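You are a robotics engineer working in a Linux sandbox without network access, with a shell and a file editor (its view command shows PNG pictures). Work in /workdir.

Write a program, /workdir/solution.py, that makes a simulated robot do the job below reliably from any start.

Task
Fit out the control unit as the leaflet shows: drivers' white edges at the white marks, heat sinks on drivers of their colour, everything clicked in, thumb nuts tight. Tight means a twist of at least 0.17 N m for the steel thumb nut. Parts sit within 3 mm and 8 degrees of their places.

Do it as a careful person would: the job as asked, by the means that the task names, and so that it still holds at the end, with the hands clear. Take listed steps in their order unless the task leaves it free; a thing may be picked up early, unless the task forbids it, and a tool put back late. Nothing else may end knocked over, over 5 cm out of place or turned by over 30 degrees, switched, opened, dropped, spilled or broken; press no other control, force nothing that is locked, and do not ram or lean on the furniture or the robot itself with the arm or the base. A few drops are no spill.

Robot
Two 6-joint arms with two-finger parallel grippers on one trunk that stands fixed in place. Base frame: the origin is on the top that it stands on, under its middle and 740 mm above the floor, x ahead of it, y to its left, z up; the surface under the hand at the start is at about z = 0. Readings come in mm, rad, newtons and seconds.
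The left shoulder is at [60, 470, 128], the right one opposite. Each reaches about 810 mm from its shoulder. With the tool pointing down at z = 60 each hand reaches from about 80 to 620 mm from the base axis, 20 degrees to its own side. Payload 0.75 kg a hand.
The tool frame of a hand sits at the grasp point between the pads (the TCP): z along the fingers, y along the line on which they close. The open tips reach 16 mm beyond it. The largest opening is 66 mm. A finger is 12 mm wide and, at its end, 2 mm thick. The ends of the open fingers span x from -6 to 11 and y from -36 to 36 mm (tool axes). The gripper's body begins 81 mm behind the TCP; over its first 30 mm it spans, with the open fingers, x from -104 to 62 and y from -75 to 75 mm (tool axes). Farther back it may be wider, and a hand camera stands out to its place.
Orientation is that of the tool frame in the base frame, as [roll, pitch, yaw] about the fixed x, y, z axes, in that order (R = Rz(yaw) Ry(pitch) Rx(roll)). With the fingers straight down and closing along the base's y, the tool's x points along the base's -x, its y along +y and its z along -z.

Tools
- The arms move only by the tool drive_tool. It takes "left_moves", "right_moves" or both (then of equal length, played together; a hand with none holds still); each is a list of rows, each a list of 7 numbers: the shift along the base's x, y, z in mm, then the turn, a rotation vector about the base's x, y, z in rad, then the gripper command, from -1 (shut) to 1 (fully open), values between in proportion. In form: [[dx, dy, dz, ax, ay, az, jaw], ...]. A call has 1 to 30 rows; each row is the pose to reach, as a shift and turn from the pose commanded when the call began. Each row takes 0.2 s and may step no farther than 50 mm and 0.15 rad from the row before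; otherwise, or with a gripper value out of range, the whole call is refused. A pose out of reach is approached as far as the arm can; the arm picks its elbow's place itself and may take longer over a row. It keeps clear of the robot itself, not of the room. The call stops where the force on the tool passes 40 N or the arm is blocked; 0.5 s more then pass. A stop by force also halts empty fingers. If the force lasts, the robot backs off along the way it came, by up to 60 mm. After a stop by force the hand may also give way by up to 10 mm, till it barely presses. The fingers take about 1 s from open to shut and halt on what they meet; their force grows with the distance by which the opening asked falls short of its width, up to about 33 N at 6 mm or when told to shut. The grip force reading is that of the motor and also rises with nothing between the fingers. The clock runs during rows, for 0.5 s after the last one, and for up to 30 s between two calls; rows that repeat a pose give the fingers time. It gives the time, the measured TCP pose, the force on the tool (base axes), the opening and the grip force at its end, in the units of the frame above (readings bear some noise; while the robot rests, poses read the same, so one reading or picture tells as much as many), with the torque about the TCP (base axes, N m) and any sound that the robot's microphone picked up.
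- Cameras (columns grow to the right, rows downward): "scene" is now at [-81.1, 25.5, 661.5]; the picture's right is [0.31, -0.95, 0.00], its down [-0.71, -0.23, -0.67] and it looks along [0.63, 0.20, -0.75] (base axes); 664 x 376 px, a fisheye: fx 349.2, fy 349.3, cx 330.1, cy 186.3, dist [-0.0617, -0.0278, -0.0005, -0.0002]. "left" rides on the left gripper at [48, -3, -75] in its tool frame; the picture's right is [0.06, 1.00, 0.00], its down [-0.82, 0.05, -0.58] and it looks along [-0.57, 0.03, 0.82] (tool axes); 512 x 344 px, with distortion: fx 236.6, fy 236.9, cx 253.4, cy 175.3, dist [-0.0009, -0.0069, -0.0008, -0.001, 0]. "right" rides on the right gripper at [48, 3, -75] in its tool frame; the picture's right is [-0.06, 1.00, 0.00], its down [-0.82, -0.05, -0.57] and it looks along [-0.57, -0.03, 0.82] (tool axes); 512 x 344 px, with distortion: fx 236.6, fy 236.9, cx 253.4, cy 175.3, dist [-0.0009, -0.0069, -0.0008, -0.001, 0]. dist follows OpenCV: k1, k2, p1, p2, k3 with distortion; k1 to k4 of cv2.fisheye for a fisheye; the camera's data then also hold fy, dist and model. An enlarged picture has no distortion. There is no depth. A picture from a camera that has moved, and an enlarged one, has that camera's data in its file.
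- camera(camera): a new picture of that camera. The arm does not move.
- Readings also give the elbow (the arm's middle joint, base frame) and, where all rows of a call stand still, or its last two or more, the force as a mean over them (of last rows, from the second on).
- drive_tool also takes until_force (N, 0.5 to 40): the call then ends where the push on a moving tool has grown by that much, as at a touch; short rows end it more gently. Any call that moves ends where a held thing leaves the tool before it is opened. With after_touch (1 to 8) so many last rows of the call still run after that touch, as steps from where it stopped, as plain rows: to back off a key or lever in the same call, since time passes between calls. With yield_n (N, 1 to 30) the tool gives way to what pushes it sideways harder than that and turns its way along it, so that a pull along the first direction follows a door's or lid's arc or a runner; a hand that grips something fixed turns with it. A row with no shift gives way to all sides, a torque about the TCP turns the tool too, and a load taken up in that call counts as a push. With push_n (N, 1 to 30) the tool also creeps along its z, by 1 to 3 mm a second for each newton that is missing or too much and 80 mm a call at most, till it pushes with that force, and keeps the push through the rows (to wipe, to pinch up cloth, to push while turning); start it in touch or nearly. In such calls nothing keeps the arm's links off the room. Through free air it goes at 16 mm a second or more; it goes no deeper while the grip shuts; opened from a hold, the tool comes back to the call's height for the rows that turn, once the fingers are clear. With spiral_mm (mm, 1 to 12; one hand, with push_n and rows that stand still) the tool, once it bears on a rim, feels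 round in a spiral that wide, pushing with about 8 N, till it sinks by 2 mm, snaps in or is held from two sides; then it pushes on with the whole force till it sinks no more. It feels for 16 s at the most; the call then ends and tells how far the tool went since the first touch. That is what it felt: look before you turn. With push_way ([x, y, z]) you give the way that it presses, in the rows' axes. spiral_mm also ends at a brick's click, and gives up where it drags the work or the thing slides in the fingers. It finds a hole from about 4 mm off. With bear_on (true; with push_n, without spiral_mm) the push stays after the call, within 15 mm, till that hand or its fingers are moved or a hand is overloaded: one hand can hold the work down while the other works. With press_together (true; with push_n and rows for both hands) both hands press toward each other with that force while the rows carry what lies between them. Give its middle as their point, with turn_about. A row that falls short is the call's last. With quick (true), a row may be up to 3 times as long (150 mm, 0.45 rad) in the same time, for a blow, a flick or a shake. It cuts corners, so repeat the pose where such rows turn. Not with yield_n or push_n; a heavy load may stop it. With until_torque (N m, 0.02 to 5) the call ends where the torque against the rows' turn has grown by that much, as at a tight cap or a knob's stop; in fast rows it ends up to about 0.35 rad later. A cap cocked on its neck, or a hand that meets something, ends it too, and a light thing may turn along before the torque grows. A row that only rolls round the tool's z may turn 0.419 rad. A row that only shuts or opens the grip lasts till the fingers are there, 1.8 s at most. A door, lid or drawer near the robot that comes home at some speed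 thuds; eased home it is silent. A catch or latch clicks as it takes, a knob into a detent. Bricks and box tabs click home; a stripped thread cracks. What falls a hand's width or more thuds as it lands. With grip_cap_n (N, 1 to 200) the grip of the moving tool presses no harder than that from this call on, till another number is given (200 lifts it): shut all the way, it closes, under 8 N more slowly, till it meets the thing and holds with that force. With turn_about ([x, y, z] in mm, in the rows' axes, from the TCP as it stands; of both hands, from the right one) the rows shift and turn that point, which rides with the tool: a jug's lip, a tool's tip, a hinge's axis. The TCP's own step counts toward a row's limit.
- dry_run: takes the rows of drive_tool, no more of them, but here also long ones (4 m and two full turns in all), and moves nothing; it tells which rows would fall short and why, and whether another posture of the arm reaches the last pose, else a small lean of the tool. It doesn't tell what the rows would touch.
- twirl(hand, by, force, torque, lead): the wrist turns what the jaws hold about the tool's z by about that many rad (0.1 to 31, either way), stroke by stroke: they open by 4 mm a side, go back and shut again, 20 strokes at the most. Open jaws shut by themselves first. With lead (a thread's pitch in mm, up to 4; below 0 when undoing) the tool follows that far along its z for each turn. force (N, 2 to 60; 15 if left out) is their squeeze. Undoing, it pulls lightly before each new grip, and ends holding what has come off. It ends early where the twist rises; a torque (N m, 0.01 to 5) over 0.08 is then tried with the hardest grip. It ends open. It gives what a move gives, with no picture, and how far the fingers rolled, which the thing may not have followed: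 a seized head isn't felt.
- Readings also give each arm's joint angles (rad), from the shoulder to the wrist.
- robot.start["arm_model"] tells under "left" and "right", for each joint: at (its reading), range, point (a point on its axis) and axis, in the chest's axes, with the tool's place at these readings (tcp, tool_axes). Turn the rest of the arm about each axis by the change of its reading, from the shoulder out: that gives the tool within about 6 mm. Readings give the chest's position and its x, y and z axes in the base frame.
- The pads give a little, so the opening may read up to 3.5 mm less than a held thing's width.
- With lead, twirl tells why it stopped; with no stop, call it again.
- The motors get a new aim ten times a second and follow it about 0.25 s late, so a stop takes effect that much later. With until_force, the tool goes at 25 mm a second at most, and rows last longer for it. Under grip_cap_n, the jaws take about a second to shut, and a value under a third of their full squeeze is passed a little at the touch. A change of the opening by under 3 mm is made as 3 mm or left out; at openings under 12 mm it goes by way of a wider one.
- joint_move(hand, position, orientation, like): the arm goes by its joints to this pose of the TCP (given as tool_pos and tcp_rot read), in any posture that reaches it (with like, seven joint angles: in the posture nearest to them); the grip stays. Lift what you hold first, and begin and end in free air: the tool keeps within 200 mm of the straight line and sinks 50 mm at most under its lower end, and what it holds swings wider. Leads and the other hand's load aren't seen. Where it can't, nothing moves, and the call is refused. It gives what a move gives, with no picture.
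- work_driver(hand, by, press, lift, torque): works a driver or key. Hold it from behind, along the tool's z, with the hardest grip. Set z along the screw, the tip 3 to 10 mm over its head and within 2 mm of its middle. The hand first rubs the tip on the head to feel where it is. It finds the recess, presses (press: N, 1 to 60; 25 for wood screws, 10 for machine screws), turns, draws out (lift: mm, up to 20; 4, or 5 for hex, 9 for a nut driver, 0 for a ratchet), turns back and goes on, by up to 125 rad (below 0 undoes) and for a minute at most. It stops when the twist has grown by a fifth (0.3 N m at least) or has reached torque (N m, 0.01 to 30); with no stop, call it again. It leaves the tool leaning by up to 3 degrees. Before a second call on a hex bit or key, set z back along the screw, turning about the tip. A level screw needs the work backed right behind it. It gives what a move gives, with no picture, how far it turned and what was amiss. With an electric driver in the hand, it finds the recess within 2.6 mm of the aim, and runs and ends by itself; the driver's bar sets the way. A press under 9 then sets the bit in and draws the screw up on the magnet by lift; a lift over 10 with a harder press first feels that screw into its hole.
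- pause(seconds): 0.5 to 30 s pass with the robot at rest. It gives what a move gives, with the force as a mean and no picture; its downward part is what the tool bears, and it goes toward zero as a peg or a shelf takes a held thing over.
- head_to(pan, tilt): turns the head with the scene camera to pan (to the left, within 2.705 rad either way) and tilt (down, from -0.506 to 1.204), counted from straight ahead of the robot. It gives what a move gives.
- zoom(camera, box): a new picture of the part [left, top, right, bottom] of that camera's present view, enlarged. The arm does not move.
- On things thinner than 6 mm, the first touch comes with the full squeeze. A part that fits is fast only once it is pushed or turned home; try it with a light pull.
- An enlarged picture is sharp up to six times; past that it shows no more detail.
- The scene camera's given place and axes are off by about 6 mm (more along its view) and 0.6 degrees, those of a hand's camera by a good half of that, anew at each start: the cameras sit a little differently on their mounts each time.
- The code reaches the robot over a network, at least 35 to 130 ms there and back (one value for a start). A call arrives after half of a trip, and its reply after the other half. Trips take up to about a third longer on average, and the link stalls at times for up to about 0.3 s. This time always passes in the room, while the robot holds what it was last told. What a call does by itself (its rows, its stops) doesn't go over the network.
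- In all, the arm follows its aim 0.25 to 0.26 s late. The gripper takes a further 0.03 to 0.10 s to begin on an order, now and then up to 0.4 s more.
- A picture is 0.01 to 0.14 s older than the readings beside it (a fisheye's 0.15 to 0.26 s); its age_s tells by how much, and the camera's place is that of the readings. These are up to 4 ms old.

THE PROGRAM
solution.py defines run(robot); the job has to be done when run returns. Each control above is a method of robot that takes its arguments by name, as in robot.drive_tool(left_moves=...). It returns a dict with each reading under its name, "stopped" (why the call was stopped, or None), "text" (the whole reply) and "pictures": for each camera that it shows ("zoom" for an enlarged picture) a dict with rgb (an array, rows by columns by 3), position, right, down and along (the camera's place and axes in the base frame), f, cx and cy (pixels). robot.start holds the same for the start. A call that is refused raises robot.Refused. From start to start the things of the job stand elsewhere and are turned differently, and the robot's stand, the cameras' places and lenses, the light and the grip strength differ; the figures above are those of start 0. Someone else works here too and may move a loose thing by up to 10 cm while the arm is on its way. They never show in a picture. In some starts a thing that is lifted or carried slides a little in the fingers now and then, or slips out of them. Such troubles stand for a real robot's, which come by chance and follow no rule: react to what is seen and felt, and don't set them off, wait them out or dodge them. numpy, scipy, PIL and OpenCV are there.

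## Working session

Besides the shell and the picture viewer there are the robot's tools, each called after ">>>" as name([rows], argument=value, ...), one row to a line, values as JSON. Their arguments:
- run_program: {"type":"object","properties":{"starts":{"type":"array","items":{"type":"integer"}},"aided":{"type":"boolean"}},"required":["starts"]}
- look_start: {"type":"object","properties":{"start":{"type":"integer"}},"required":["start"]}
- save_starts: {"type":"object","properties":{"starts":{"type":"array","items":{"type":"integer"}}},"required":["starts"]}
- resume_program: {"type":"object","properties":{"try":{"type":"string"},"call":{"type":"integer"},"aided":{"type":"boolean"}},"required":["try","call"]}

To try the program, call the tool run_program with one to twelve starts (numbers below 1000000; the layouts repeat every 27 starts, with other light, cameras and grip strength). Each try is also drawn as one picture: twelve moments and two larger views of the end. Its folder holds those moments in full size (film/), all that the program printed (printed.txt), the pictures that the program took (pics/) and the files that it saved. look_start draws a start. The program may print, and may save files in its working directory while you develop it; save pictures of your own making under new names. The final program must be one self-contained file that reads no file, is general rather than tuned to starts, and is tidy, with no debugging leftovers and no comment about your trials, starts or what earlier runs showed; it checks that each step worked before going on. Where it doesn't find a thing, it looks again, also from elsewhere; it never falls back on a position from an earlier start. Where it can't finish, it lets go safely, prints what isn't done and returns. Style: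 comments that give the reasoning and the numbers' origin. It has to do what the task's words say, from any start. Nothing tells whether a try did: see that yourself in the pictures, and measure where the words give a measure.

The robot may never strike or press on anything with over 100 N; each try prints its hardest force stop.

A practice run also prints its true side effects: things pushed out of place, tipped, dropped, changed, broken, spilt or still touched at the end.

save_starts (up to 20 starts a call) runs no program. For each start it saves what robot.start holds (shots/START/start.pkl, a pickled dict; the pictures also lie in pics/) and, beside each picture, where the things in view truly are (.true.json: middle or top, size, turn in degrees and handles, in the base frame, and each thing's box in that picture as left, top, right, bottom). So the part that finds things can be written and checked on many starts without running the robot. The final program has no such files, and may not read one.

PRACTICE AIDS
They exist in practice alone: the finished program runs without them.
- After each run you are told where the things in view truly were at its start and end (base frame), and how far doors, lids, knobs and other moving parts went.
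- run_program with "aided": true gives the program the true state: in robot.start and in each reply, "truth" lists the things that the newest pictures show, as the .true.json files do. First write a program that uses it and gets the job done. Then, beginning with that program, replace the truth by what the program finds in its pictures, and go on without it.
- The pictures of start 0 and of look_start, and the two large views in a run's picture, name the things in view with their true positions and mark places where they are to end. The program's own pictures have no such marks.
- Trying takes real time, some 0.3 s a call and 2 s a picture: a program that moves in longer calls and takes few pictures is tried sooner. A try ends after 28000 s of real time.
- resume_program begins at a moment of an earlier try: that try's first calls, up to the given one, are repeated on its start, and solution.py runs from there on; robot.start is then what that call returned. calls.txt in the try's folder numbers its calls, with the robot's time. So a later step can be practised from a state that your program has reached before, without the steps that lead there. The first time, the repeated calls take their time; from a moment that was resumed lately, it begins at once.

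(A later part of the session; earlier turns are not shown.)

```bash
cd /workdir; cat src/40_vision.py src/45_search.py
```

```text
# ------------------------------------------------------------------ fitting shapes to pictures

# On log colours: shadows change all three channels alike, so brightness counts less than hue.
HUE_FIRST = 1.5 * np.eye(3) - np.full((3, 3), 1.0 / 3)


class View:
    """A picture without distortion and the pose T of its camera (x right, y down, z along the view).

    tint is the camera's colour cast; the exposure is the picture's own, and the mat in it tells that.
    """

    def __init__(self, picture, T, tint=None):
        self.rgb = cv2.GaussianBlur(picture['rgb'].astype(np.float32), (0, 0), 0.8)
        self.height, self.width = self.rgb.shape[:2]
        self.f, self.centre, self.T = picture['f'], np.array([picture['cx'], picture['cy']]), T
        cast_on_mat = np.log(self.rgb[::6, ::6].reshape(-1, 3) + 1) - np.log(PAINT_RGB[0])
        level = cast_on_mat.mean(1)
        hue = cast_on_mat - level[:, None]
        if tint is None:
            tint = np.zeros(3)
            for width in (0.2, 0.15, 0.1, 0.06, 0.04):
                weight = np.exp(-((hue - tint) ** 2).sum(1) / width ** 2) * (level > -0.6)
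                tint = weight @ hue / (weight.sum() + 1e-9)
        on_mat = (np.linalg.norm(hue - tint, axis=1) < 0.06) & (level > -0.7)
        self.tint, self.gain = tint, np.exp(tint + (np.percentile(level[on_mat], 65) if on_mat.mean() > 0.03 else 0.1))

    @property
    def origin(self):
        return self.T[:3, 3]

    def project(self, points):
        X = (points - self.origin) @ self.T[:3, :3]
        return self.centre + self.f * X[..., :2] / np.maximum(X[..., 2:], 1e-3)

    def rays(self, pixels):
        return unit(np.c_[(pixels - self.centre) / self.f, np.ones(len(pixels))]) @ self.T[:3, :3].T

    def inside(self, pixels, border=0.0):
        return ((pixels >= border) & (pixels <= [self.width - 1 - border, self.height - 1 - border])).all(-1)

    def scale(self, point):
        """Pixels per mm at that point."""
        return self.f / max(1.0, (point - self.origin) @ self.T[:3, 2])

    def sample(self, pixels, image=None):
        pixels = np.asarray(pixels, np.float32)
        return cv2.remap(self.rgb if image is None else image, pixels[..., 0], pixels[..., 1], cv2.INTER_LINEAR,
                         borderMode=cv2.BORDER_REPLICATE)


class Outline:
    """The edge points of a shape at pose T that a view should show, and the colour step expected at each."""

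    def __init__(self, view, shape, T, others=(), most=700, blind=()):
        R = T[:3, :3]
        P = carry(T, shape.edge_at)
        sight = (P - view.origin) @ R
        front_a, front_b = (sight * shape.face_a).sum(1) < 0, (sight * shape.face_b).sum(1) < 0
        drawn = (front_a != front_b) | (front_a & shape.edge_sharp)
        index = np.flatnonzero(drawn & view.inside(view.project(P), 4) & ((P - view.origin) @ view.T[:3, 2] > 10))
        index = index[np.linspace(0, len(index) - 1, min(len(index), 2 * most)).astype(int)]
        P, n = P[index], len(index)
        at = view.project(P)
        along = unit(view.project(P + 0.1 * shape.edge_way[index] @ R.T) - at)
        across = np.c_[-along[:, 1], along[:, 0]]
        # One ray at the edge tells whether it is hidden; one to each side tells what it separates.
        rays = view.rays(np.vstack([at, at + 1.5 * across, at - 1.5 * across]))
        depth, paint, normal, body = cast([(shape, T), *others], view.origin, rays)
        colour = np.log(shaded(paint, normal) + 10)
        a, b = slice(n, 2 * n), slice(2 * n, None)
        self.crease = (paint[a] == paint[b]) & (body[a] == body[b])
        own, metal = (body == 0) & (paint != PAINT_NO['mat']), np.isin(paint, [PAINT_NO['steel'], PAINT_NO['brass']])
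        keep = (depth[:n] > np.linalg.norm(P - view.origin, axis=1) - 0.15) & (own[a] | own[b])
        keep &= ~self.crease | ((normal[a] * normal[b]).sum(1) < 0.85)
        # Where the outline of what hides the shape is itself unsure, stay a few pixels away from it.
        if blind and n:
            for side in (-6, 6):
                for way in (across, along):
                    keep &= cast(blind, view.origin, view.rays(at + side * way))[0] > np.linalg.norm(P - view.origin, axis=1) + 3
        self.index, self.points, self.across = index[keep], shape.edge_at[index[keep]], across[keep]
        self.crease, self.change = self.crease[keep], ((colour[a] - colour[b]) @ HUE_FIRST)[keep]
        # Which of two faces of one colour is the brighter depends on the lamps, and so does the look of metal.
        size = np.linalg.norm(self.change, axis=1)
        self.unsigned = self.crease | (size < 0.15) | (metal[a] | metal[b])[keep]
        # The step that counts as a clear edge. White on white is faint, but it also has the least grain.
        faint = ((paint[a] == PAINT_NO['white']) & (paint[b] == PAINT_NO['white']))[keep]
        self.enough = np.where(faint, 0.04, np.where(self.unsigned, 0.12, np.clip(0.3 * size, 0.08, 0.3)))

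    def match(self, view, T, reach):
        """Looks up to reach pixels across each edge for its colour step: pixel, offset and strength (0 to 1)."""
        at = view.project(carry(T, self.points))
        stride = max(1.0, reach / 12)
        count = int(np.ceil(reach / stride)) + 2
        offsets = np.arange(-count, count + 1) * stride
        line = view.sample(at[:, None] + offsets[:, None] * self.across[:, None])
        rise = ((line[:, 2:] - line[:, :-2]) / (line.mean(1, keepdims=True) + 10)) @ HUE_FIRST
        size = np.linalg.norm(rise, axis=2)
        answer = (rise * unit(self.change)[:, None]).sum(2)
        answer *= np.clip(answer / (size + 1e-6) * 1.4, 0, 1)
        answer[self.unsigned] = size[self.unsigned]
        before, mid, after = answer[:, :-2], answer[:, 1:-1], answer[:, 2:]
        offsets = offsets[2:-2]
        merit = np.tanh(mid / self.enough[:, None]) * ((mid >= before) & (mid > after)) * np.exp(-0.7 * (offsets / reach) ** 2)
        rows, k = np.arange(len(at)), merit.argmax(1)
        before, mid, after = before[rows, k], mid[rows, k], after[rows, k]
        fine = np.clip(0.5 * (before - after) / np.minimum(before - 2 * mid + after, -1e-6), -1, 1)
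        strength = np.tanh(np.maximum(mid - np.minimum(0.02, self.enough / 4), 0) / self.enough) * (merit[rows, k] > 0)
        return at, offsets[k] + fine * stride, strength


def pixel_slopes(view, T, points, across):
    """How far each edge moves across itself in the picture for a small step of the pose T."""
    X = (carry(T, points) - view.origin) @ view.T[:3, :3]
    slope = np.c_[across, -(across * X[:, :2]).sum(1) / X[:, 2]] * (view.f / X[:, 2:])
    slope = slope @ view.T[:3, :3].T @ T[:3, :3]
    return np.c_[slope, np.cross(points, slope)]


class Fit:
    """A pose T, the share of the expected edges found there, their number, and T's information matrix."""

    def __init__(self, T, score=0.0, count=0, info=np.zeros((6, 6))):
        self.T, self.score, self.count, self.info = T, score, count, info


def stiffness(sigmas, axes=np.eye(3)):
    """Information matrix of spreads (3 in mm, 3 in degrees) that are given along the rows of axes."""
    A = np.kron(np.eye(2), axes)
    return A.T @ np.diag(1 / (np.array(sigmas, float) * [1, 1, 1, DEG, DEG, DEG]) ** 2) @ A


def adjoint(T):
    """Takes a small step in the axes of pose T to the same motion as a step of the frame that T is given in."""
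    R = T[:3, :3]
    return np.block([[R, np.cross(T[:3, 3], R.T).T], [np.zeros((3, 3)), R]])


def fit(view, shape, T, prior, reach=2.0, others=(), blind=(), expected=None, most=700):
    """Pulls the shape's edges onto the picture's, from up to reach mm away.

    prior is an information matrix in the shape's axes that ties the pose to expected (T if left out).
    """
    expected = T if expected is None else expected
    reach = float(np.clip(reach * view.scale(carry(T, shape.middle)), 3, 60))
    reaches = [reach]
    while reaches[-1] > 2.5:
        reaches.append(max(2.5, reaches[-1] * 0.6))
    for reach in reaches + [2.0]:
        outline = Outline(view, shape, T, others, most, blind)
        if len(outline.points) < 12:
            return Fit(T)
        at, offset, strength = outline.match(view, T, reach)
        # Creases of bevels lie close together and mislead from afar; neighbouring points err alike,
        # so all together count as some 60 independent ones.
        trust = np.where(outline.crease, 0.15 if reach > 5 else 0.5, 1.0)
        spread = max(0.4, reach / 5)
        for _ in range(4):
            miss = offset + ((at - view.project(carry(T, outline.points))) * outline.across).sum(1)
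            weight = trust * strength / (1 + (miss / (1.5 * spread)) ** 2) ** 2 * min(1, 60 / len(miss)) / spread ** 2
            J = pixel_slopes(view, T, outline.points, outline.across)
            info = J.T @ (J * weight[:, None])
            T = T @ step(np.linalg.solve(info + prior, J.T @ (weight * miss) + prior @ gap(T, expected)))
    score = (trust * np.minimum(1, 1.5 * strength) * np.exp(-(miss / 1.2) ** 2)).sum() / trust.sum()
    return Fit(T, score, len(miss), info)


def best_fit(view, shape, starts, *how):
    """The best of the fits from these poses. Seen from one side, wrong poses fit nearly as well as the true one,
    so the others have to fit clearly better than the first, which is the likeliest."""
    fits = [fit(view, shape, T, *how) for T in starts]
    return max(fits, key=lambda found: found.score + 0.08 * (found is fits[0]))


# ------------------------------------------------------------------ searching for shapes by their colours

# How bright a face may be, against its paint: one that looks up, and one that is upright or in a shadow.
SHADES = np.tile([[0.62, 0.8, 1.0, 1.25, 0.62], [0.28, 0.4, 0.56, 0.78, 0.4]], (len(PAINTS), 1, 1))
SHADES[PAINT_NO['steel'], 0] = 0.7, 1.0, 1.45, 2.1, 2.1       # it may mirror a lamp
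# The last shade of each coloured paint has a veil of glare over it.
TONES = PAINT_RGB[:, None, None] * SHADES[..., None]
TONES[np.ptp(PAINT_RGB, axis=1) > 90, :, -1] += [[58], [22]]
EDGE_WORTH = 0.6        # mm2 of the right colour that each cell along a right edge is worth, per mm of its length


def likeness(colours, gain):
    """How well each colour fits each paint, lit and shaded, from 0 to 1: shape (..., paints, 2)."""
    expected = np.log(np.minimum(255, TONES * gain) + 12).reshape(-1, 3)
    grey = np.ones(3) / np.sqrt(3)
    hue = expected - np.log(gain)
    hue -= hue.mean(1, keepdims=True)
    strength = np.linalg.norm(hue, axis=1, keepdims=True)
    along = unit(hue + [1e-3, 0, -1e-3])
    # Gloss washes a colour out but hardly shifts its hue, hence the wider spread along it.
    axes = np.stack([along / (0.06 + 0.25 * strength), np.cross(grey, along) / (0.06 + 0.08 * strength),
                     np.broadcast_to(grey / 0.35, along.shape)], 1).astype(np.float32)
    centres, costs = (axes @ expected[..., None]).astype(np.float32), []
    for some in np.array_split(np.log(colours.reshape(-1, 3).astype(np.float32) + 12), colours.size // 12000 + 1):
        miss = axes @ some.T - centres
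        costs.append((miss * miss).sum(1).reshape(2 * len(PAINTS), SHADES.shape[2], -1).min(1).T)
    return np.exp(-np.vstack(costs) / 2).reshape(*colours.shape[:-1], len(PAINTS), 2)


def grown(mask, cells):
    size = 2 * int(round(cells)) + 1
    return cv2.dilate(mask.astype(np.uint8), cv2.getStructuringElement(cv2.MORPH_ELLIPSE, (size, size))) > 0


def ridges(image, least):
    """How clearly an image of log colours shows an edge, from 0 to 1, for each of 6 directions."""
    gx, gy = (cv2.Sobel(image.astype(np.float32), cv2.CV_32F, *order, scale=0.25) for order in ((1, 0), (0, 1)))
    size, angle = np.sqrt((gx * gx + gy * gy).mean(2)), np.arctan2(2 * (gx * gy).sum(2), (gx * gx - gy * gy).sum(2))
    return [np.clip(size / least - 0.4, 0, 1) * np.maximum(np.cos(angle - k * np.pi / 3), 0) ** 2 for k in range(6)]


def drawing(paint, normal, body):
    """An image in which all faces differ."""
    return np.dstack([np.log(PAINT_RGB[paint]), normal, 0.5 * (body >= 0)])


class Patch:
    """A square of cells round a point of a view, and for each paint what a cell gains from being of that paint
    rather than the mat or one of the known bodies, whose places may be off by doubt mm.

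    Colours don't tell white on white or green on green. With edges, those that no known body has gain too.
    """

    def __init__(self, view, centre, radius, spread, known, doubt, edges):
        self.view, self.centre, self.cell = view, centre, max(radius / 20, (radius + spread) / 70)
        self.half, self.rim = int((radius + spread) / self.cell) + 4, int(radius / self.cell) + 3
        sight = unit(centre - view.origin)
        right = unit(np.cross(view.T[:3, 1], sight))
        k = np.arange(-self.half, self.half + 1) * self.cell
        self.points = centre + k[None, :, None] * right + k[:, None, None] * np.cross(sight, right)
        self.rays = unit(self.points - view.origin)
        at = view.project(self.points)
        blur = 0.35 * self.cell * view.scale(centre)
        colours = np.mean([view.sample(at + blur * np.array(corner)) for corner in itertools.product((-1, 0, 1), repeat=2)], 0)
        like = likeness(colours, view.gain)
        depth, paint, normal, body = (a.reshape(len(k), len(k), *a.shape[1:]) for a in cast(known, view.origin, self.rays.reshape(-1, 3)))
        ground = like[..., 0, :].max(2)
        for p in np.unique(paint[body >= 0]):
            ground = np.maximum(ground, like[..., p, :].max(2) * grown((paint == p) & (body >= 0), doubt / self.cell))
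        self.depth, self.open = depth, view.inside(at) & ~grown(depth < norm(centre - view.origin) - radius, 1)
        self.gain = (like - ground[..., None, None]) * self.open[..., None, None]
        self.edges = []
        if edges:
            for seen, expected in zip(ridges(np.log(colours + 10), 0.08), ridges(drawing(paint, normal, body), 0.05)):
                new = seen * self.open * np.where(grown(expected > 0.3, 1), 0.25, 1)
                self.edges.append(cv2.GaussianBlur(cv2.dilate(new, np.ones((3, 3))), (0, 0), 1) - 0.12)

    def spots(self, paints):
        """The two places that hold most of these paints, if that is more than a speck."""
        amount, places = cv2.GaussianBlur(self.gain[..., [PAINT_NO[p] for p in paints], :].max((2, 3)), (0, 0), 4 / self.cell), []
        while len(places) < 2 and amount.max() > 0.12:
            at = np.unravel_index(amount.argmax(), amount.shape)
            places.append(self.view.origin + self.rays[at] * min(self.depth[at], (8 - self.view.origin[2]) / min(self.rays[at][2], -0.1)))
            cv2.circle(amount, (int(at[1]), int(at[0])), int(25 / self.cell), 0, -1)
        return places

    def stencil(self, shape, T, window):
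        """Weights on the gains: the shape's faces and edges, and against them its main paint in a band outside it."""
        rays = self.rays[window]
        _, paint, normal, body = (a.reshape(*rays.shape[:2], *a.shape[1:]) for a in cast([(shape, T)], self.view.origin, rays.reshape(-1, 3)))
        face = np.where(body < 0, -1, 2 * paint + (normal[..., 2] < 0.55))
        gain, inside = self.gain.reshape(*self.open.shape, -1), face >= 0
        beyond = -np.clip(self.gain[..., shape.solids[0].paint, :].max(2), 0, 1)
        layers = [(gain[..., f], face == f) for f in np.unique(face[inside])] + [(beyond, grown(inside, 3) & ~grown(inside, 0.6))]
        if self.edges:
            layers += [(seen, EDGE_WORTH / self.cell * drawn) for seen, drawn in zip(self.edges, ridges(drawing(paint, normal, body), 0.15))]
        return layers, inside

    def best_place(self, shape, T, level):
        """Slides the shape from T to where it gains most: gain (mm2) and pose."""
        middle, sight = carry(T, shape.middle), unit(self.centre - self.view.origin)
        T = shift(*(self.centre - middle + level * sight * (middle - self.centre)[2] / min(sight[2], -0.2))) @ T
        window = (slice(self.half - self.rim, self.half + self.rim + 1),) * 2
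        total = sum(cv2.matchTemplate(np.ascontiguousarray(gain, np.float32), mask.astype(np.float32), cv2.TM_CCORR)
                    for gain, mask in self.stencil(shape, T, window)[0])
        row, column = np.unravel_index(total.argmax(), total.shape)
        way = self.points[row + self.rim, column + self.rim] - self.view.origin
        way = way * ((self.centre - self.view.origin)[2] / way[2] if level else 1)
        return total.max() * self.cell ** 2, shift(*(self.view.origin + way - self.centre)) @ T

    def judge(self, shape, T):
        """The gain (mm2) of the shape at T, and its share of the shape's visible area."""
        layers, inside = self.stencil(shape, T, (slice(None),) * 2)
        total = sum((gain * mask).sum() for gain, mask in layers)
        return total * self.cell ** 2, total / max((inside & self.open).sum(), 0.3 * inside.sum(), 1)


def merit(found):
    return found.gain * (0.05 + found.score)


def locate(view, shape, guesses, spread, sigmas, known=(), blind=(), doubt=3.0, level=True, tries=4, edges=False):
    """The best fit of a shape that lies within spread mm of one of the guesses, which share their place.

    sigmas say how far the edges may pull it from there, in the base frame's axes. With level, it is slid along
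    the table rather than across the view. The fit also carries the gain and share of its colours.
    """
    known = [*known, *blind]
    centre = carry(guesses[0], shape.middle)
    for spread in [spread] + [shape.radius / 3] * bool(spread > 0.1 * norm(centre - view.origin)):
        patch = Patch(view, centre, shape.radius, spread, known, doubt, edges)
        found = sorted((patch.best_place(shape, T, level) for T in guesses), key=lambda entry: -entry[0])
        centre = carry(found[0][1], shape.middle)
        guesses = [T for _, T in found[:max(12, len(found) // 8)]]
    starts, middle, fits = found[:tries], shift(*shape.middle), []
    # Guesses from all round lie far apart, so the best of them are also turned by smaller steps while that gains.
    for entry in found[:tries] if tries > 4 else ():
        for angle in (12, 12, 6):
            turned = [entry[1] @ middle @ pose(R(side * angle * DEG)) @ inv(middle) for R in (rx, ry, rz) for side in SIDES]
            entry = max([entry] + [patch.best_place(shape, T, level) for T in turned], key=lambda entry: entry[0])
        # Most things come to rest on a face.
        axis = max(np.vstack([entry[1][:3, :3].T, -entry[1][:3, :3].T]), key=lambda axis: axis[2])
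        starts += [entry, patch.best_place(shape, pose(rotation(np.cross(axis, UP))) @ entry[1], level)]
    for _, T in starts:
        prior = stiffness(sigmas, T[:3, :3])
        result = fit(view, shape, T, prior, 2.5 * patch.cell, known, blind, most=250)
        result.gain, result.share = patch.judge(shape, result.T)
        fits.append(result)
    return max(fits, key=merit)
```

```bash
cd /workdir; cat src/55_survey.py src/60_room.py
```

```text
# ------------------------------------------------------------------ the table, as the scene camera shows it

AREA = np.array([[-60, -640], [700, 640]])      # corners of the stretch of table that is searched
PLAN_SCALE = 1.5                                # pixels per mm, about what the enlarged pictures resolve


def scene_box(lens, points):
    """The box of the fisheye's picture that holds these points."""
    K = np.array([[lens['f'], 0, lens['cx']], [0, lens['fy'], lens['cy']], [0, 0, 1]])
    X = carry(inv(picture_pose(lens)), points)[None]
    at = cv2.fisheye.projectPoints(X, np.zeros(3), np.zeros(3), K, np.array(lens['dist'], float))[0][0]
    size = lens['rgb'].shape[1::-1]
    return [*np.clip(at.min(0), 0, size), *np.clip(at.max(0), 0, size)]


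def stitched(lens, tiles):
    """Joins enlarged pictures into one view from the same place that looks straight down: a plan of the table."""
    origin, tint = np.array(lens['position'], float), View(lens, EYE).tint
    height, width = ((AREA[1] - AREA[0]) * PLAN_SCALE).astype(int)
    T = pose([[0, -1, 0], [-1, 0, 0], [0, 0, -1]], origin)
    f, (cy, cx) = origin[2] * PLAN_SCALE, (AREA[1] - origin[:2]) * PLAN_SCALE
    total, weights = np.zeros((height, width, 3), np.float32), np.full((height, width), 1e-3, np.float32)
    for tile in tiles:
        H = (np.array([[tile['f'], 0, tile['cx']], [0, tile['f'], tile['cy']], [0, 0, 1]]) @ picture_pose(tile)[:3, :3].T
             @ T[:3, :3] @ np.linalg.inv([[f, 0, cx], [0, f, cy], [0, 0, 1]]))
        weight = np.outer(*(np.hanning(n) for n in tile['rgb'].shape[:2])).astype(np.float32) ** 2 * 1e6
        rgb = (tile['rgb'] / View(tile, EYE, tint).gain * np.exp(tint)).astype(np.float32)
        weight, rgb = (cv2.warpPerspective(image, H, (width, height), flags=cv2.INTER_LINEAR | cv2.WARP_INVERSE_MAP)
                       for image in (weight, rgb))
        total += rgb * weight[..., None]
        weights += weight
    return View({'rgb': total / weights[..., None], 'f': f, 'cx': cx, 'cy': cy}, T, tint)


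def shared_out(things, fits):
    """Pairs things with fits from their rows, no two from the same column, for the greatest merit in all."""
    rows, columns = linear_sum_assignment(np.array([[merit(found) for found in row] for row in fits]), maximize=True)
    return [(things[row], fits[row][column]) for row, column in zip(rows, columns)]


class Survey:
    """Finds things in a plan of the table by what its colours leave unexplained."""

    CELL = 2.0

    def __init__(self, plan):
        self.plan, size = plan, 1 / (self.CELL * PLAN_SCALE)
        self.like = likeness(cv2.resize(plan.rgb, None, fx=size, fy=size, interpolation=cv2.INTER_AREA), plan.gain)
        self.rays = plan.rays((np.indices(self.like.shape[:2]).reshape(2, -1).T[:, ::-1] + 0.5) / size - 0.5)
        # Only what lies on the mat counts, not the floor beside the table.
        mat = cv2.erode((self.like[..., 0, 0] > 0.6).astype(np.uint8), np.ones((7, 7)))
        beside = cv2.fillConvexPoly(np.ones(mat.shape, np.float32), cv2.convexHull(cv2.findNonZero(mat)), 0)
        self.ground, self.known = np.maximum(self.like[..., 0, :].max(2), beside), []

    def places(self, height=0.0):
        """Where each cell's ray comes down to that height."""
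        origin = self.plan.origin
        return (origin + self.rays * (height - origin[2]) / self.rays[:, 2:]).reshape(*self.ground.shape, 3)

    def explain(self, shape, T, wholly=False, doubt=5.0):
        """From now on the colours of this body, or all that it covers, no longer count."""
        _, paint, _, body = (a.reshape(*self.ground.shape, -1)[..., 0] for a in cast([(shape, T)], self.plan.origin, self.rays))
        for p in np.unique(paint[body == 0]):
            covered = grown((paint == p) & (body == 0), doubt / self.CELL)
            self.ground = np.maximum(self.ground, covered * (1 if wholly else self.like[..., p, :].max(2)))
        self.known.append((shape, T))

    def excess(self, paint):
        return np.maximum(self.like[..., PAINT_NO[paint], :].max(2) - self.ground, 0)

    def drop_clutter(self):
        """What is still unexplained and wider than any of the small parts is a carton, an arm or the like."""
        rest = cv2.morphologyEx((self.ground < 0.5).astype(np.uint8), cv2.MORPH_CLOSE, np.ones((3, 3)))
        self.ground = np.maximum(self.ground, grown(cv2.morphologyEx(rest, cv2.MORPH_OPEN, np.ones((25, 25))), 12) & grown(rest, 2))

    def peaks(self, paint, width, height, count):
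        """The places, at that height, where a square so wide holds most of the paint."""
        cells = 2 * round(width / self.CELL / 2) + 1
        amount, places = cv2.GaussianBlur(cv2.blur(self.excess(paint), (cells, cells)), (0, 0), cells / 5), []
        amount *= amount == cv2.dilate(amount, np.ones((3, 3)))
        while len(places) < count and amount.max() > 0.03:
            at = np.unravel_index(amount.argmax(), amount.shape)
            places.append(self.places(height)[at])
            cv2.circle(amount, (int(at[1]), int(at[0])), int(1.2 * cells), 0, -1)
        return places

    def pale(self):
        return self.like[..., PAINT_NO['white'], 0] - self.ground > 0.25

    def leaflet(self):
        """Its foot is the longest straight line with white behind it and none before it, on something wider than a rack."""
        wide = cv2.morphologyEx((self.like[..., 0, :].max(2) < 0.5).astype(np.uint8), cv2.MORPH_OPEN, np.ones((45, 45)))
        points, feet = self.places()[self.pale() & grown(wide, 20)], []
        for yaw in np.arange(-60, 60, 0.5) * DEG:
            counts = np.histogram(points @ rz(yaw)[:, 0], 500, (0, 1000))[0]
            rise = np.convolve(counts, [1, 1, 1, 0, -1, -1, -1], 'same')
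            feet.append((rise.max(), yaw, 2.0 * rise.argmax()))
        rise, yaw, distance = max(feet)
        if rise * self.CELL ** 2 / 6 < 220:
            raise Trouble('the leaflet is not in view')
        across, along, _ = (points @ rz(yaw)).T
        along = along[(across > distance) & (across < distance + 8)]
        middles = np.arange(-600, 600, 2)
        inside = np.array([(np.abs(along - middle) < 215).sum() for middle in middles])
        return pose(rz(yaw)) @ shift(distance, np.median(middles[inside == inside.max()]))

    def unit(self, parts):
        """The unit with these parts on it. Also corrects the camera's height, which the unit's apparent size tells."""
        shape = Shape(UNIT.solids + [solid.moved(part.seat) for part in parts for solid in part.shape.solids if solid.radius > 5], 1.5)
        found = self.best(shape, self.peaks('pcb', 100, PCB_TOP, 2), 1, 50, 10)
        if found:
            found = fit(self.plan, shape, found.T, stiffness([10, 10, 10, 0.5, 0.5, 3]), 3)
        if not found or found.score < 0.3:
            raise Trouble('the unit is not in view')
        self.plan.T = shift(z=-found.T[2, 3]) @ self.plan.T
        return flat(*found.T[:2, 3], yaw_of(found.T))

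    def best(self, shape, places, turns, spread, rise=3.0):
        """The best fit of something large that stands on the table near one of these places."""
        fits = [locate(self.plan, shape, [flat(*place[:2], yaw) for yaw in np.arange(0, 360 / turns, 6) * DEG], spread,
                       [6, 6, rise, 0.5, 0.5, 5], self.known) for place in places]
        return max(fits, key=merit, default=None)

    def racks(self):
        """Each rack with its pose."""
        _, _, sizes, middles = cv2.connectedComponentsWithStats(grown(self.pale(), 2).astype(np.uint8))
        large = [k for k in np.argsort(-sizes[:, cv2.CC_STAT_AREA])[1:5] if sizes[k, cv2.CC_STAT_AREA] * self.CELL ** 2 > 3000]
        places = [self.places()[int(middles[k, 1]), int(middles[k, 0])] for k in large]
        shapes = (FUSE_RACK, DRIVER_RACK)
        fits = [[self.best(shape, [place], 1, 40) for place in places] for shape in shapes]
        return [(shape, found.T) for shape, found in shared_out(shapes, fits) if found.share > 0.3]

    def parts(self, parts, unit_pose):
        """Gives each of these parts the best of the spots of its colour, no two parts the same spot. What is left over
        of its colours is a hint, should it not be there."""
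        def spots(paint, width, count):
            for place in self.peaks(paint, width, 8, count):
                # What shows against the unit's top has fallen onto it.
                way = place - self.plan.origin
                depth = cast([(UNIT, unit_pose)], self.plan.origin, unit(way)[None])[0][0]
                yield spot_under(self.plan.origin + unit(way) * min(depth, norm(way)), unit_pose)

        # Drivers and the fan have white on them, and steel may look white or black: so those two colours come last.
        for colour in sorted(dict.fromkeys(part.colour for part in parts), key=lambda colour: {'white': 1, 'steel': 2}.get(colour, 0)):
            rivals = [part for part in parts if part.colour == colour]
            places = list(spots(colour, max(part.shape.radius for part in rivals) * 1.1, len(rivals) + 4))
            fits = [[locate(self.plan, part.shape, part.usual_poses(spot), 12, [4, 4, 3, 8, 8, 10], self.known, tries=3)
                     for spot in places] for part in rivals]
            for part, found in sorted(shared_out(rivals, fits), key=lambda pair: -merit(pair[1])):
                middle = carry(found.T, part.shape.middle)
                log('  survey', part.name, found.score, found.share, middle)
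                free = all(other.T is None or norm(carry(other.T, other.shape.middle) - middle) > 12 for other in parts)
                if free and found.share > 0.1 and found.score > 0.2 and not part.misses(middle):
                    part.T = found.T
                    self.explain(part.shape, found.T, wholly=found.share > 0.25, doubt=3)
        for part in parts:
            part.hints = part.hints[:1] + [spot for paint in part.paints for spot in spots(paint, 14, 2)]

# ------------------------------------------------------------------ where everything is, and moving through it

def nearest(points, bodies, beyond=60.0):
    """Least distance of the points from the (shape, pose) pairs, or beyond if that is less."""
    for shape, T in bodies:
        local = (points - T[:3, 3]) @ T[:3, :3]
        local = local[((local > shape.low - beyond) & (local < shape.high + beyond)).all(1)]
        if len(local):
            beyond = min(beyond, shape.distance(local).min())
    return beyond


class Room:
    """The arms, the unit, the parts and what stands about."""

    def __init__(self, robot):
        self.link = Link(robot)
        self.arms = [Arm(self.link, side, robot.start['pictures'][side]) for side in SHOULDER]
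        self.parts = parts_in_order()
        self.unit = self.leaflet = None
        self.racks = {}                 # shape: pose
        self.fixed = [(ARM_BASE, shift(*place[:2])) for place in SHOULDER.values()] + [(HEAD_POST, EYE)]

    def other(self, arm):
        return self.arms[arm is self.arms[0]]

    def holder(self, part):
        return next((arm for arm in self.arms if arm.held is part), None)

    def seated(self, but=None):
        return [(part.shape, self.unit @ part.seat) for part in self.parts if part.seated and part is not but]

    def bodies(self, but=None):
        """All that stands on the table."""
        loose = [(part.shape, part.T) for part in self.parts if part.T is not None and part is not but]
        return [(UNIT, self.unit), (LEAFLET, self.leaflet), *self.racks.items(), *self.seated(but), *loose, *self.fixed]

    def clearance(self, arm, q, opening, bodies, load=None):
        """How near the fingers with their load come to the bodies, and how near the rest of the arm comes to
        them or to the table."""
        T = arm.place(q)
        on_fingers, on_hand = (carry(T, points) for points in hand_points(round(opening)))
        if load is not None:
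            on_fingers = np.vstack([on_fingers, carry(T, load)])
        elbow = SHOULDER[arm.side] + UPPER_ARM * (rz(q[0]) @ ry(q[1] + ELBOW_BEND))[:, 2]
        forearm = np.linspace(elbow, carry(T, (0, 0, -HAND)), 12)
        # A stud could pass between the hand's points, so the unit's corners are tried against the hand too.
        studs = carry(self.unit, [(side * POST_X, BACK_ROW, STUD_TOP) for side in SIDES])
        return nearest(on_fingers, bodies, 30), min(nearest(on_hand, bodies), on_hand[:, 2].min(), nearest(studs, [(HAND_BODY, T)]),
                                                    nearest(forearm, [(LEAFLET, self.leaflet)], 130) - 65)

    def home(self, arm, waist):
        """Joint angles with the hand drawn in and high up, where it can turn freely."""
        q = arm.solve(pose(DOWN, SHOULDER[arm.side] * [1, 1, 0] + [230, 0, 260]))
        return np.r_[waist, q[1:5], 0.0]

    def travel(self, arm, goal):
        """Takes the hand to the goal, as high as it has to go over what lies between; by way of home if need be."""
        other = self.other(arm)
        bodies = self.bodies() + [(HAND_BODY, other.T), *other.bodies()]
        load = None if arm.held is None else carry(arm.grip, arm.held.shape.edge_at[::12])
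        opening, start = max(arm.opening, 33 * (arm.jaw + 1)), arm.q

        def raised(q, rise):
            return np.clip(q + wrap(arm.solve(arm.drawn_off(arm.place(q), UP, rise)) - q), *ENDS) if rise else q

        def room_at(q):
            points = carry(arm.place(q), TIP[None] if load is None else np.vstack([TIP, load]))
            return min(*self.clearance(arm, q, opening, bodies, load), points[:, 2].min() - 5)

        def over(stations):
            """The way through the stations, raised where it is tight, and the least room along it."""
            line = [start]
            for a, b in zip(stations, stations[1:]):
                steps = max(np.abs(b - a).max() / 0.12, norm(arm.place(a)[:3, 3] - arm.place(b)[:3, 3]) / 25)
                line += list(np.linspace(a, b, int(steps) + 2)[1:])
            rises = [next((rise for rise in range(0, 160, 15) if room_at(raised(q, rise)) > 18), 0) for q in line]
            # The hand trails its aim by more than a row, so it goes up two rows early and comes down two late.
            rises = [max(rises[max(k - 2, 0):k + 3]) for k in range(len(line))]
            middle = [raised(q, rise) for q, rise in zip(line, rises)]
            up = [raised(start, rise) for rise in range(15, rises[0], 15)]
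            down = [raised(goal, rise) for rise in range(0, rises[-1], 15)][::-1]
            return [*up, *middle[:1] * 2, *middle[1:], *middle[-1:], *down], min(map(room_at, middle + up[1:] + down[:-2]))

        here, there = (np.r_[self.home(arm, q[0])[:5], q[5]] for q in (start, goal))
        enough, tried = min(15, room_at(start) - 2, room_at(goal) - 2), []
        for stations in ([start, goal], [start, there, goal], [start, here, goal], [start, here, there, goal]):
            tried.append(over(stations))
            if tried[-1][1] > max(enough, 5):
                break
        way, room = max(tried, key=lambda entry: entry[1])
        log('  travel', arm.side, len(tried), len(way), room)
        if room < min(enough, 3):
            raise Trouble(f'the {arm.side} hand has no free way')
        arm.aim, arm.bias = arm.aim + arm.bias, np.zeros(6)
        arm.follow(way)

    def park(self, arm):
        """Out of the way of the other arm."""
        if abs(arm.q[0]) > 0.1 or norm(arm.q[1:5] - self.home(arm, 0)[1:5]) > 0.2:
            self.travel(arm, np.r_[self.home(arm, 0)[:5], arm.q[5]])

    # -------------------------------------------------------------- the scene camera

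    def plan_view(self):
        """A plan of the table, taken with both arms swung out of the picture."""
        for arm in self.arms:
            if self.unit is not None:
                self.park(arm)
            arm.follow([self.home(arm, 0.9 * np.sign(SHOULDER[arm.side][1]))])
        self.link.do('head_to', pan=0.0, tilt=1.0)
        lens = self.link.robot.camera(camera='scene')['pictures']['scene']
        corners = [[(x, y, 0) for x in xs for y in (y0, y0 + 360)] for xs in ((-40, 310), (280, 680)) for y0 in (-660, -340, -20, 300)]
        plan = stitched(lens, [self.link.zoom('scene', scene_box(lens, points)) for points in corners])
        for arm in self.arms:
            arm.follow([self.home(arm, 0)])
        return plan

    def survey(self):
        """Finds the unit, what stands about and every part that is still loose."""
        survey = Survey(self.plan_view())
        for shape, T in self.fixed:
            survey.explain(shape, T, wholly=shape is HEAD_POST, doubt=12)
        self.unit = survey.unit([part for part in self.parts if part.seated])
        for shape, T in [(UNIT, self.unit), *self.seated()]:
            survey.explain(shape, T)
        self.leaflet = survey.leaflet()
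        survey.explain(LEAFLET, self.leaflet, wholly=True, doubt=8)
        self.racks = dict(survey.racks())
        for shape, T in self.racks.items():
            survey.explain(shape, T)
        loose = [part for part in self.parts if not part.seated and not self.holder(part)]
        for part in loose:
            part.T = None
            if part.kind == 'bridge':
                found = survey.best(part.shape, survey.peaks(part.colour, 100, BRIDGE_TOP, 2), 2, 60)
                if found and found.share > 0.3:
                    survey.explain(part.shape, found.T)
                    part.T = found.T
        survey.drop_clutter()
        survey.parts([part for part in loose if part.kind != 'bridge'], self.unit)

    # -------------------------------------------------------------- calibration

    def calibrate_eye(self, arm):
        """Finds how the camera really sits on the hand from the fingers that it sees."""
        tool = inv(arm.mount)
        prior = adjoint(tool).T @ stiffness([2.5, 2.5, 4, 0.2, 0.2, 0.2]) @ adjoint(tool)
        for width in (66, 20):
            arm.open_to(width)
            view = arm.look(carry(arm.T, [TIP + [0, side * width / 2, -10] for side in SIDES]), 16)
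            view.T = EYE
            found = max((fit(view, fingers(round(arm.opening, 1)), shift(z=depth) @ tool, prior, reach, expected=tool)
                         for depth, reach in ((0, 1), (0, 5), (-5, 4), (5, 4))), key=lambda f: f.score)
            log('eye', arm.side, found.score, gap(inv(arm.mount), found.T))
            if found.score > 0.35:
                tool, prior = found.T, prior + found.info
                arm.eye = inv(tool)

    def viewpoints(self, arm, point, distance, count):
        """Postures that show a point well from about that distance and differ as much as they can."""
        random, bodies, postures = np.random.default_rng(0), self.bodies(), []
        for _ in range(600):
            # The fingers leave free the part of the picture that lies less than 25 degrees off their direction.
            R = rotation([*random.uniform(-0.75, 0.75, 2), 0]) @ DOWN @ rz(random.uniform(-np.pi, np.pi))
            camera = point - random.uniform(0.89, 1.11) * distance * R @ ry(-16 * DEG)[:, 2]
            q = arm.solve(pose(R, camera - R @ arm.eye[:3, 3]))
            if slack(q) > 0.15 and camera[2] > point[2] + 0.73 * distance and np.greater(self.clearance(arm, q, 66, bodies), (29, 50)).all():
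                if cast(bodies, camera, unit(point - camera)[None])[0][0] > norm(point - camera) - 35:
                    postures.append(q)
        if not postures:
            return []
        chosen = [min(postures, key=lambda q: abs(q[3]) + abs(q[4] - 1.3) + abs(q[5]))]
        while len(chosen) < min(count, len(postures)):
            chosen.append(max(postures, key=lambda q: min(norm((q - c) * [1, 2, 2, 2, 2, 0.6]) for c in chosen)))
        return chosen

    def calibrate_arm(self, arm):
        """The joints read up to 5 degrees wrong. Views of the unit from several postures tell by how much."""
        arm.open_to(66)
        middle = shift(z=PCB_TOP)
        for q in sorted(self.viewpoints(arm, carry(self.unit, middle[:3, 3]), 243, 7), key=lambda q: q[5]):
            self.travel(arm, q)
            arm.follow([q] * 3)
            view = arm.look(carry(self.unit, middle[:3, 3]), 125)
            found = locate(view, UNIT, [self.unit @ pose(rz(a * DEG)) for a in (-8, -4, 0, 4, 8)], 50, [30, 30, 20, 5, 5, 8],
                           blind=arm.bodies(), level=False, tries=3)
            found = fit(view, UNIT, found.T, stiffness([30, 30, 30, 5, 5, 5]), 3, arm.bodies(), arm.bodies(), most=1200)
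            log('unit view', arm.side, found.score, found.count, gap(self.unit, found.T))
            if found.score > 0.45:
                arm.sights.append((arm.q, inv(arm.T) @ found.T @ middle, self.unit @ middle))
                arm.calibrate()
        if len(arm.sights) < 4:
            raise Trouble(f'the {arm.side} hand has too few good views of the unit')
        self.park(arm)

    def set_up(self):
        for arm in self.arms:
            # Drawing in first keeps the hand clear of whatever stands in front of it.
            arm.follow([np.r_[arm.q[0], self.home(arm, 0)[1:5], arm.q[5]], self.home(arm, 0)])
            self.calibrate_eye(arm)
        self.survey()
        for arm in self.arms[::-1]:
            self.calibrate_arm(arm)
```

```bash
cd /workdir; cat src/65_grasps.py
```

```text
# ------------------------------------------------------------------ ways to hold the parts

# T is the tool's pose in the part's frame; axis is the part's axis along which the fingers close.
Grasp = collections.namedtuple('Grasp', 'number T axis width upright cost')
# A way to work on a part that has the pose T, with the fingers opened so far.
Option = collections.namedtuple('Option', 'cost arm grasp T opening')

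# For each kind: closing axis, the box whose two faces the pads may take, and a cost. The fuses, the relay and
# the blocks leave their upper ends free when held by their narrow sides: that is where the other hand takes them.
# Grasps that cost CARRY_ONLY or more are not for fitting, those of ASIDE_ONLY only for laying a part elsewhere.
CARRY_ONLY, ASIDE_ONLY = 20, 40
PINCHES = {
    'driver': [(0, (18, 25, 0, 5.4), 0), (1, (18, 25, 0, 5.6), 4), (2, (18, 25, -5.8, CHIP_TOP), ASIDE_ONLY)],
    'sink': [(1, (14, 14, 0, 13), 0), (0, (14, 14, 0, 13), 1), (2, (14, 14, 0, 13), CARRY_ONLY)],
    'fuse': [(0, (4.4, 18, 0, 12.4), 0), (1, (4.6, 18.2, 0, 9), CARRY_ONLY), (2, (4.6, 18, -6.6, 12.4), ASIDE_ONLY)],
    'relay': [(0, (14, 28, 0, 24), 0), (1, (14, 28, 0, 18), CARRY_ONLY), (2, (14, 28, -5.8, 24), ASIDE_ONLY)],
    'block': [(0, (12, 22, 0, 15), 0), (1, (12, 22, 0, 11), CARRY_ONLY), (2, (12, 22, -7.8, 15), ASIDE_ONLY)],
    'bridge': [(1, (40, 50, 0, BRIDGE_TOP), 0)],
    'nut': [(axis, (23.6, 23.6, 0, NUT_TOP), 0 if axis < 2 else ASIDE_ONLY) for axis in range(3)],
    'fan': [(axis, (40, 40, 0, 15), 0) for axis in (0, 1)] + [(2, (40, 40, 0, 15), CARRY_ONLY)],
}
HANDS_APART = 20.0
DEEPEST, SPARE = 9.5, 0.8       # how far the tips go down a face at most, and how far they stay from its end


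@functools.cache
def grasps_of(kind):
    """The hand may tilt about the line between its pads. If it comes askew, the pads turn the part as they shut."""
    grasps = []
    for axis, (width, depth, low, high), cost in PINCHES[kind]:
        size, middle = np.array([width, depth, high - low]), np.array([0, 0, (low + high) / 2])
        for k, sign, flip, tilt, skew in itertools.product(np.delete(range(3), axis), SIDES, SIDES, np.arange(-48, 49, 8) * DEG, (0, -0.35, 0.35)):
            straight = sign * np.eye(3)[k]
            closing = rotation(skew * straight)[:, axis]
            z = rotation(tilt * closing) @ straight
            R = np.column_stack([np.cross(flip * closing, z), flip * closing, z])
            # Of a tilted tip, the lower corner counts; the pad's middle stays on the middle of the face.
            deep = min(DEEPEST, size[k] - SPARE - 5 * abs(np.sin(tilt)))
            tip = middle + straight * (0.7 * deep - size[k] / 2) + z * 0.3 * deep / np.cos(tilt)
            # A nut must lie on the axis that the wrist rolls about.
            T = pose(R, tip - R @ (TIP * [kind != 'nut', 1, 1]))
            awkward = abs(tilt) / DEG * 0.12 + max(abs(tilt) / DEG - 32, 0) * 0.3 + CARRY_ONLY * (kind == 'nut' and tilt != 0 and not cost)
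            grasps.append(Grasp(len(grasps), T, axis, size[axis] + 20 * abs(skew), straight[2] < 0,
                                (ASIDE_ONLY + 10 if skew else cost) + awkward))
    return grasps


def pokes_of(part, lean):
    """Like grasps, but with the shut fingertips on its top, across a heat sink's fins. A part that has wedged
    askew comes free when its higher end is pressed; lean is its turn about its x and y."""
    uphill = np.clip(np.array([-lean[1], lean[0]]) / (4 * DEG), -1, 1)
    top = np.r_[uphill * np.maximum(part.shape.high[:2] - [4, 5], 0), part.shape.high[2]]
    return [grasp._replace(T=pose(grasp.T[:3, :3], top - grasp.T[:3, :3] @ TIP), width=0.0)
            for grasp in grasps_of(part.kind) if grasp.upright and grasp.axis == 0 and grasp.cost < CARRY_ONLY]


def pulled_back(T, distance):
    return T @ shift(z=-distance)


@functools.cache
def hands_apart(kind, first, second):
    """The room between two hands that hold a part by these of its grasps; 0 if their fingers would touch."""
    a, b = grasps_of(kind)[first], grasps_of(kind)[second]
    if nearest(carry(b.T, hand_points(round(b.width + 6))[0]), [(fingers(round(a.width)), a.T)], 5) < 0:
        return 0.0
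    return min(nearest(carry(p.T, np.vstack(hand_points(round(p.width + 10)))), [(HAND_BODY, q.T)]) for p, q in ((a, b), (b, a)))


class Planner(Room):
    def options(self, arm, part, twins, grasps, rise):
        """The ways in which the arm can work on the part at one of its twin poses and rise straight up from there, best first."""
        bodies = [(shape, at) for shape, at in self.bodies(but=part) if norm(carry(at, shape.middle) - twins[0][:3, 3]) < shape.radius + 400]
        # Far from the unit the arm's heights are some mm off; the table is then as low as the part seems to lie.
        found, floor = [], min(carry(twins[0], part.shape.corners)[:, 2].min(), 0)
        for twin, grasp in itertools.product(twins, grasps):
            tool = twin @ grasp.T
            lean = np.arccos(np.clip(-tool[2, 2], -1, 1))
            if lean > 60 * DEG:
                continue
            q, above = arm.solve(tool), arm.solve(shift(z=rise) @ tool)
            free = min(slack(q), slack(above))
            if free < 0 or abs(q[5] - above[5]) > 1:
                continue
            for play, cost in ((5.0, 0), (2.5, 3)):
                opening = max(grasp.width + 2 * play, 13)
                fingers_room, hand_room = self.clearance(arm, q, opening, bodies)
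                fingers_room = min(fingers_room, carry(tool, hand_points(round(opening))[0])[:, 2].min() - floor + 0.3)
                if fingers_room > 0.4 and hand_room > 5 and arm.allowed(tool, 3):
                    cost += 6 * (not arm.allowed(tool, 11)) + 4 * part.failures[arm.side, grasp.number]
                    cost += grasp.cost + lean / DEG * 0.05 + 25 * max(0.25 - free, 0) + 0.3 * max(25 - hand_room, 0) + 0.1 * abs(q[5])
                    found.append(Option(cost, arm, grasp, twin, opening))
                    break
        return sorted(found, key=lambda option: option.cost)

    def fittings(self, part):
        """The ways to set the part into its seat. A nut is turned about the tool's axis, so the hand can't tilt against
        it; where no arm reaches its stud upright, both lean a little, which the pads take up."""
        seat, grasps = self.unit @ part.seat, [grasp for grasp in grasps_of(part.kind) if grasp.upright and grasp.cost < CARRY_ONLY]
        for lean in range(8) if part.kind == 'nut' else (0,):
            found = []
            for arm in self.arms:
                R = rotation(lean * DEG * unit(np.cross(UP, SHOULDER[arm.side] - seat[:3, 3]))) @ seat[:3, :3]
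                found += self.options(arm, part, part.twins(pose(R, seat[:3, 3])), grasps, part.rim + 11)
            if found:
                break
        return sorted(found, key=lambda option: option.cost)

    def takings(self, part, T, limit=ASIDE_ONLY):
        twins, grasps = part.twins(T)[:3] if part.kind == 'nut' else [T], [grasp for grasp in grasps_of(part.kind) if grasp.cost < limit]
        return sorted((option for arm in self.arms for option in self.options(arm, part, twins, grasps, 8)), key=lambda option: option.cost)

    def meeting(self, part, giver, given, taker, taken):
        """A pose in the air at which one hand can take the part from the other, given the two grasps."""
        a, b = given.T[:3, 2], taken.T[:3, 2]
        apart = unit(a - b)
        down = unit(a + b) if norm(a + b) > 0.1 else given.T[:3, 0]
        own, across = np.column_stack([apart, down, np.cross(apart, down)]), unit(SHOULDER[taker.side] - SHOULDER[giver.side])
        found, bodies = [], self.bodies(but=part)
        for x, y, z, yaw, swing in itertools.product((170, 230, 290), (-90, 0, 90), (90, 150, 210), (-0.5, 0, 0.5), np.arange(-1.2, 1.3, 0.4)):
            R = rz(yaw) @ ry(swing) @ np.column_stack([across, -UP, np.cross(across, -UP)]) @ own.T
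            T = pose(R, (x, y, z))
            postures = giver.solve(T @ given.T), taker.solve(T @ taken.T), taker.solve(pulled_back(T @ taken.T, 60))
            free = min(map(slack, postures))
            if free > 0.08:
                found.append((z / 60 + abs(swing) + abs(yaw) + 15 * max(0.35 - free, 0), T, postures))
        for cost, T, postures in sorted(found, key=lambda entry: entry[0])[:60]:
            if all(min(self.clearance(arm, q, 40, bodies)) > 25 for arm, q in zip((giver, taker, taker), postures)):
                return T
        return None

    def route(self, part, takings, fittings):
        """The best way from one of the takings to the seat: (taking, meeting or None, fitting), or None if there is none."""
        pairs = sorted(itertools.product(takings, fittings), key=lambda pair: pair[0].cost + pair[1].cost)
        for taking, fitting in pairs:
            if taking.arm is fitting.arm and taking.grasp is fitting.grasp:
                return taking, None, fitting
        # What stands upright is better laid down within the other arm's reach than passed on in the air.
        crossed = [(taking, fitting, hands_apart(part.kind, taking.grasp.number, fitting.grasp.number)) for taking, fitting in pairs
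                   if taking.arm is not fitting.arm and taking.grasp.axis != fitting.grasp.axis and not taking.grasp.upright]
        crossed.sort(key=lambda entry: entry[0].cost + entry[1].cost + 0.3 * max(HANDS_APART + 15 - entry[2], 0))
        for taking, fitting, _ in [entry for entry in crossed if entry[2] > HANDS_APART][:8]:
            meeting = self.meeting(part, taking.arm, taking.grasp, fitting.arm, fitting.grasp)
            if meeting is not None:
                return taking, meeting, fitting
        return None

    def free_poses(self, part, T, hand):
        """Poses on free spots between the arms: on the side that is lowest at T, then on those it usually lies on,
        and at last just as it hangs in a hand that points along hand and is turned upright."""
        bodies = self.bodies(but=part)
        upper = np.abs(T[2, :3]).argmax()
        sides = [(upper, np.sign(T[2, upper]))] + ([(0, 1), (0, -1)] if part.lying else [(2, 1)])
        for up in [sign * T[:3, axis] for axis, sign in dict.fromkeys(sides)] + [-hand]:
            level, rests = Rotation.align_vectors([UP], [up])[0].as_matrix() @ T[:3, :3], []
            for yaw in np.arange(12) * np.pi / 6:
                spots = []
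                for x, y in itertools.product(range(120, 440, 25), range(-200, 201, 25)):
                    rest = part.resting(rz(yaw) @ level, (x, y, 0))
                    room = nearest(carry(rest, part.shape.edge_at[::25]), bodies, 45)
                    if room > 12:
                        spots.append((np.hypot(x - 180, 2.5 * y) / 10 - room + norm(gap(T, rest)[3:]), rest))
                spots.sort(key=lambda entry: entry[0])
                rests += spots[:24:8]
            yield from (rest for _, rest in sorted(rests, key=lambda entry: entry[0]))

    def detour(self, part, takings, fittings):
        """A way to take the part and to lay it down where a route begins, or failing that anywhere: (taking, laying) or None."""
        def layings(taking, rest):
            # If the fingertips reach past the part, it is let go of that much above the table.
            rest = rest @ inv(takings[0].T) @ taking.T
            below = -carry(rest @ taking.grasp.T, hand_points(round(taking.grasp.width + 10))[0])[:, 2].min()
            return self.options(taking.arm, part, [shift(z=max(below + 1, 0)) @ rest], [taking.grasp], 8)

        anywhere = None
        for rest in self.free_poses(part, takings[0].T, (takings[0].T @ takings[0].grasp.T)[:3, 2]) if takings else ():
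            ways = [(taking, laying) for taking in takings[:40] for laying in layings(taking, rest)]
            if ways:
                way = min(ways, key=lambda way: way[0].cost + way[1].cost)
                anywhere = anywhere or way
                if self.route(part, self.takings(part, rest), fittings):
                    return way
        return anywhere
```

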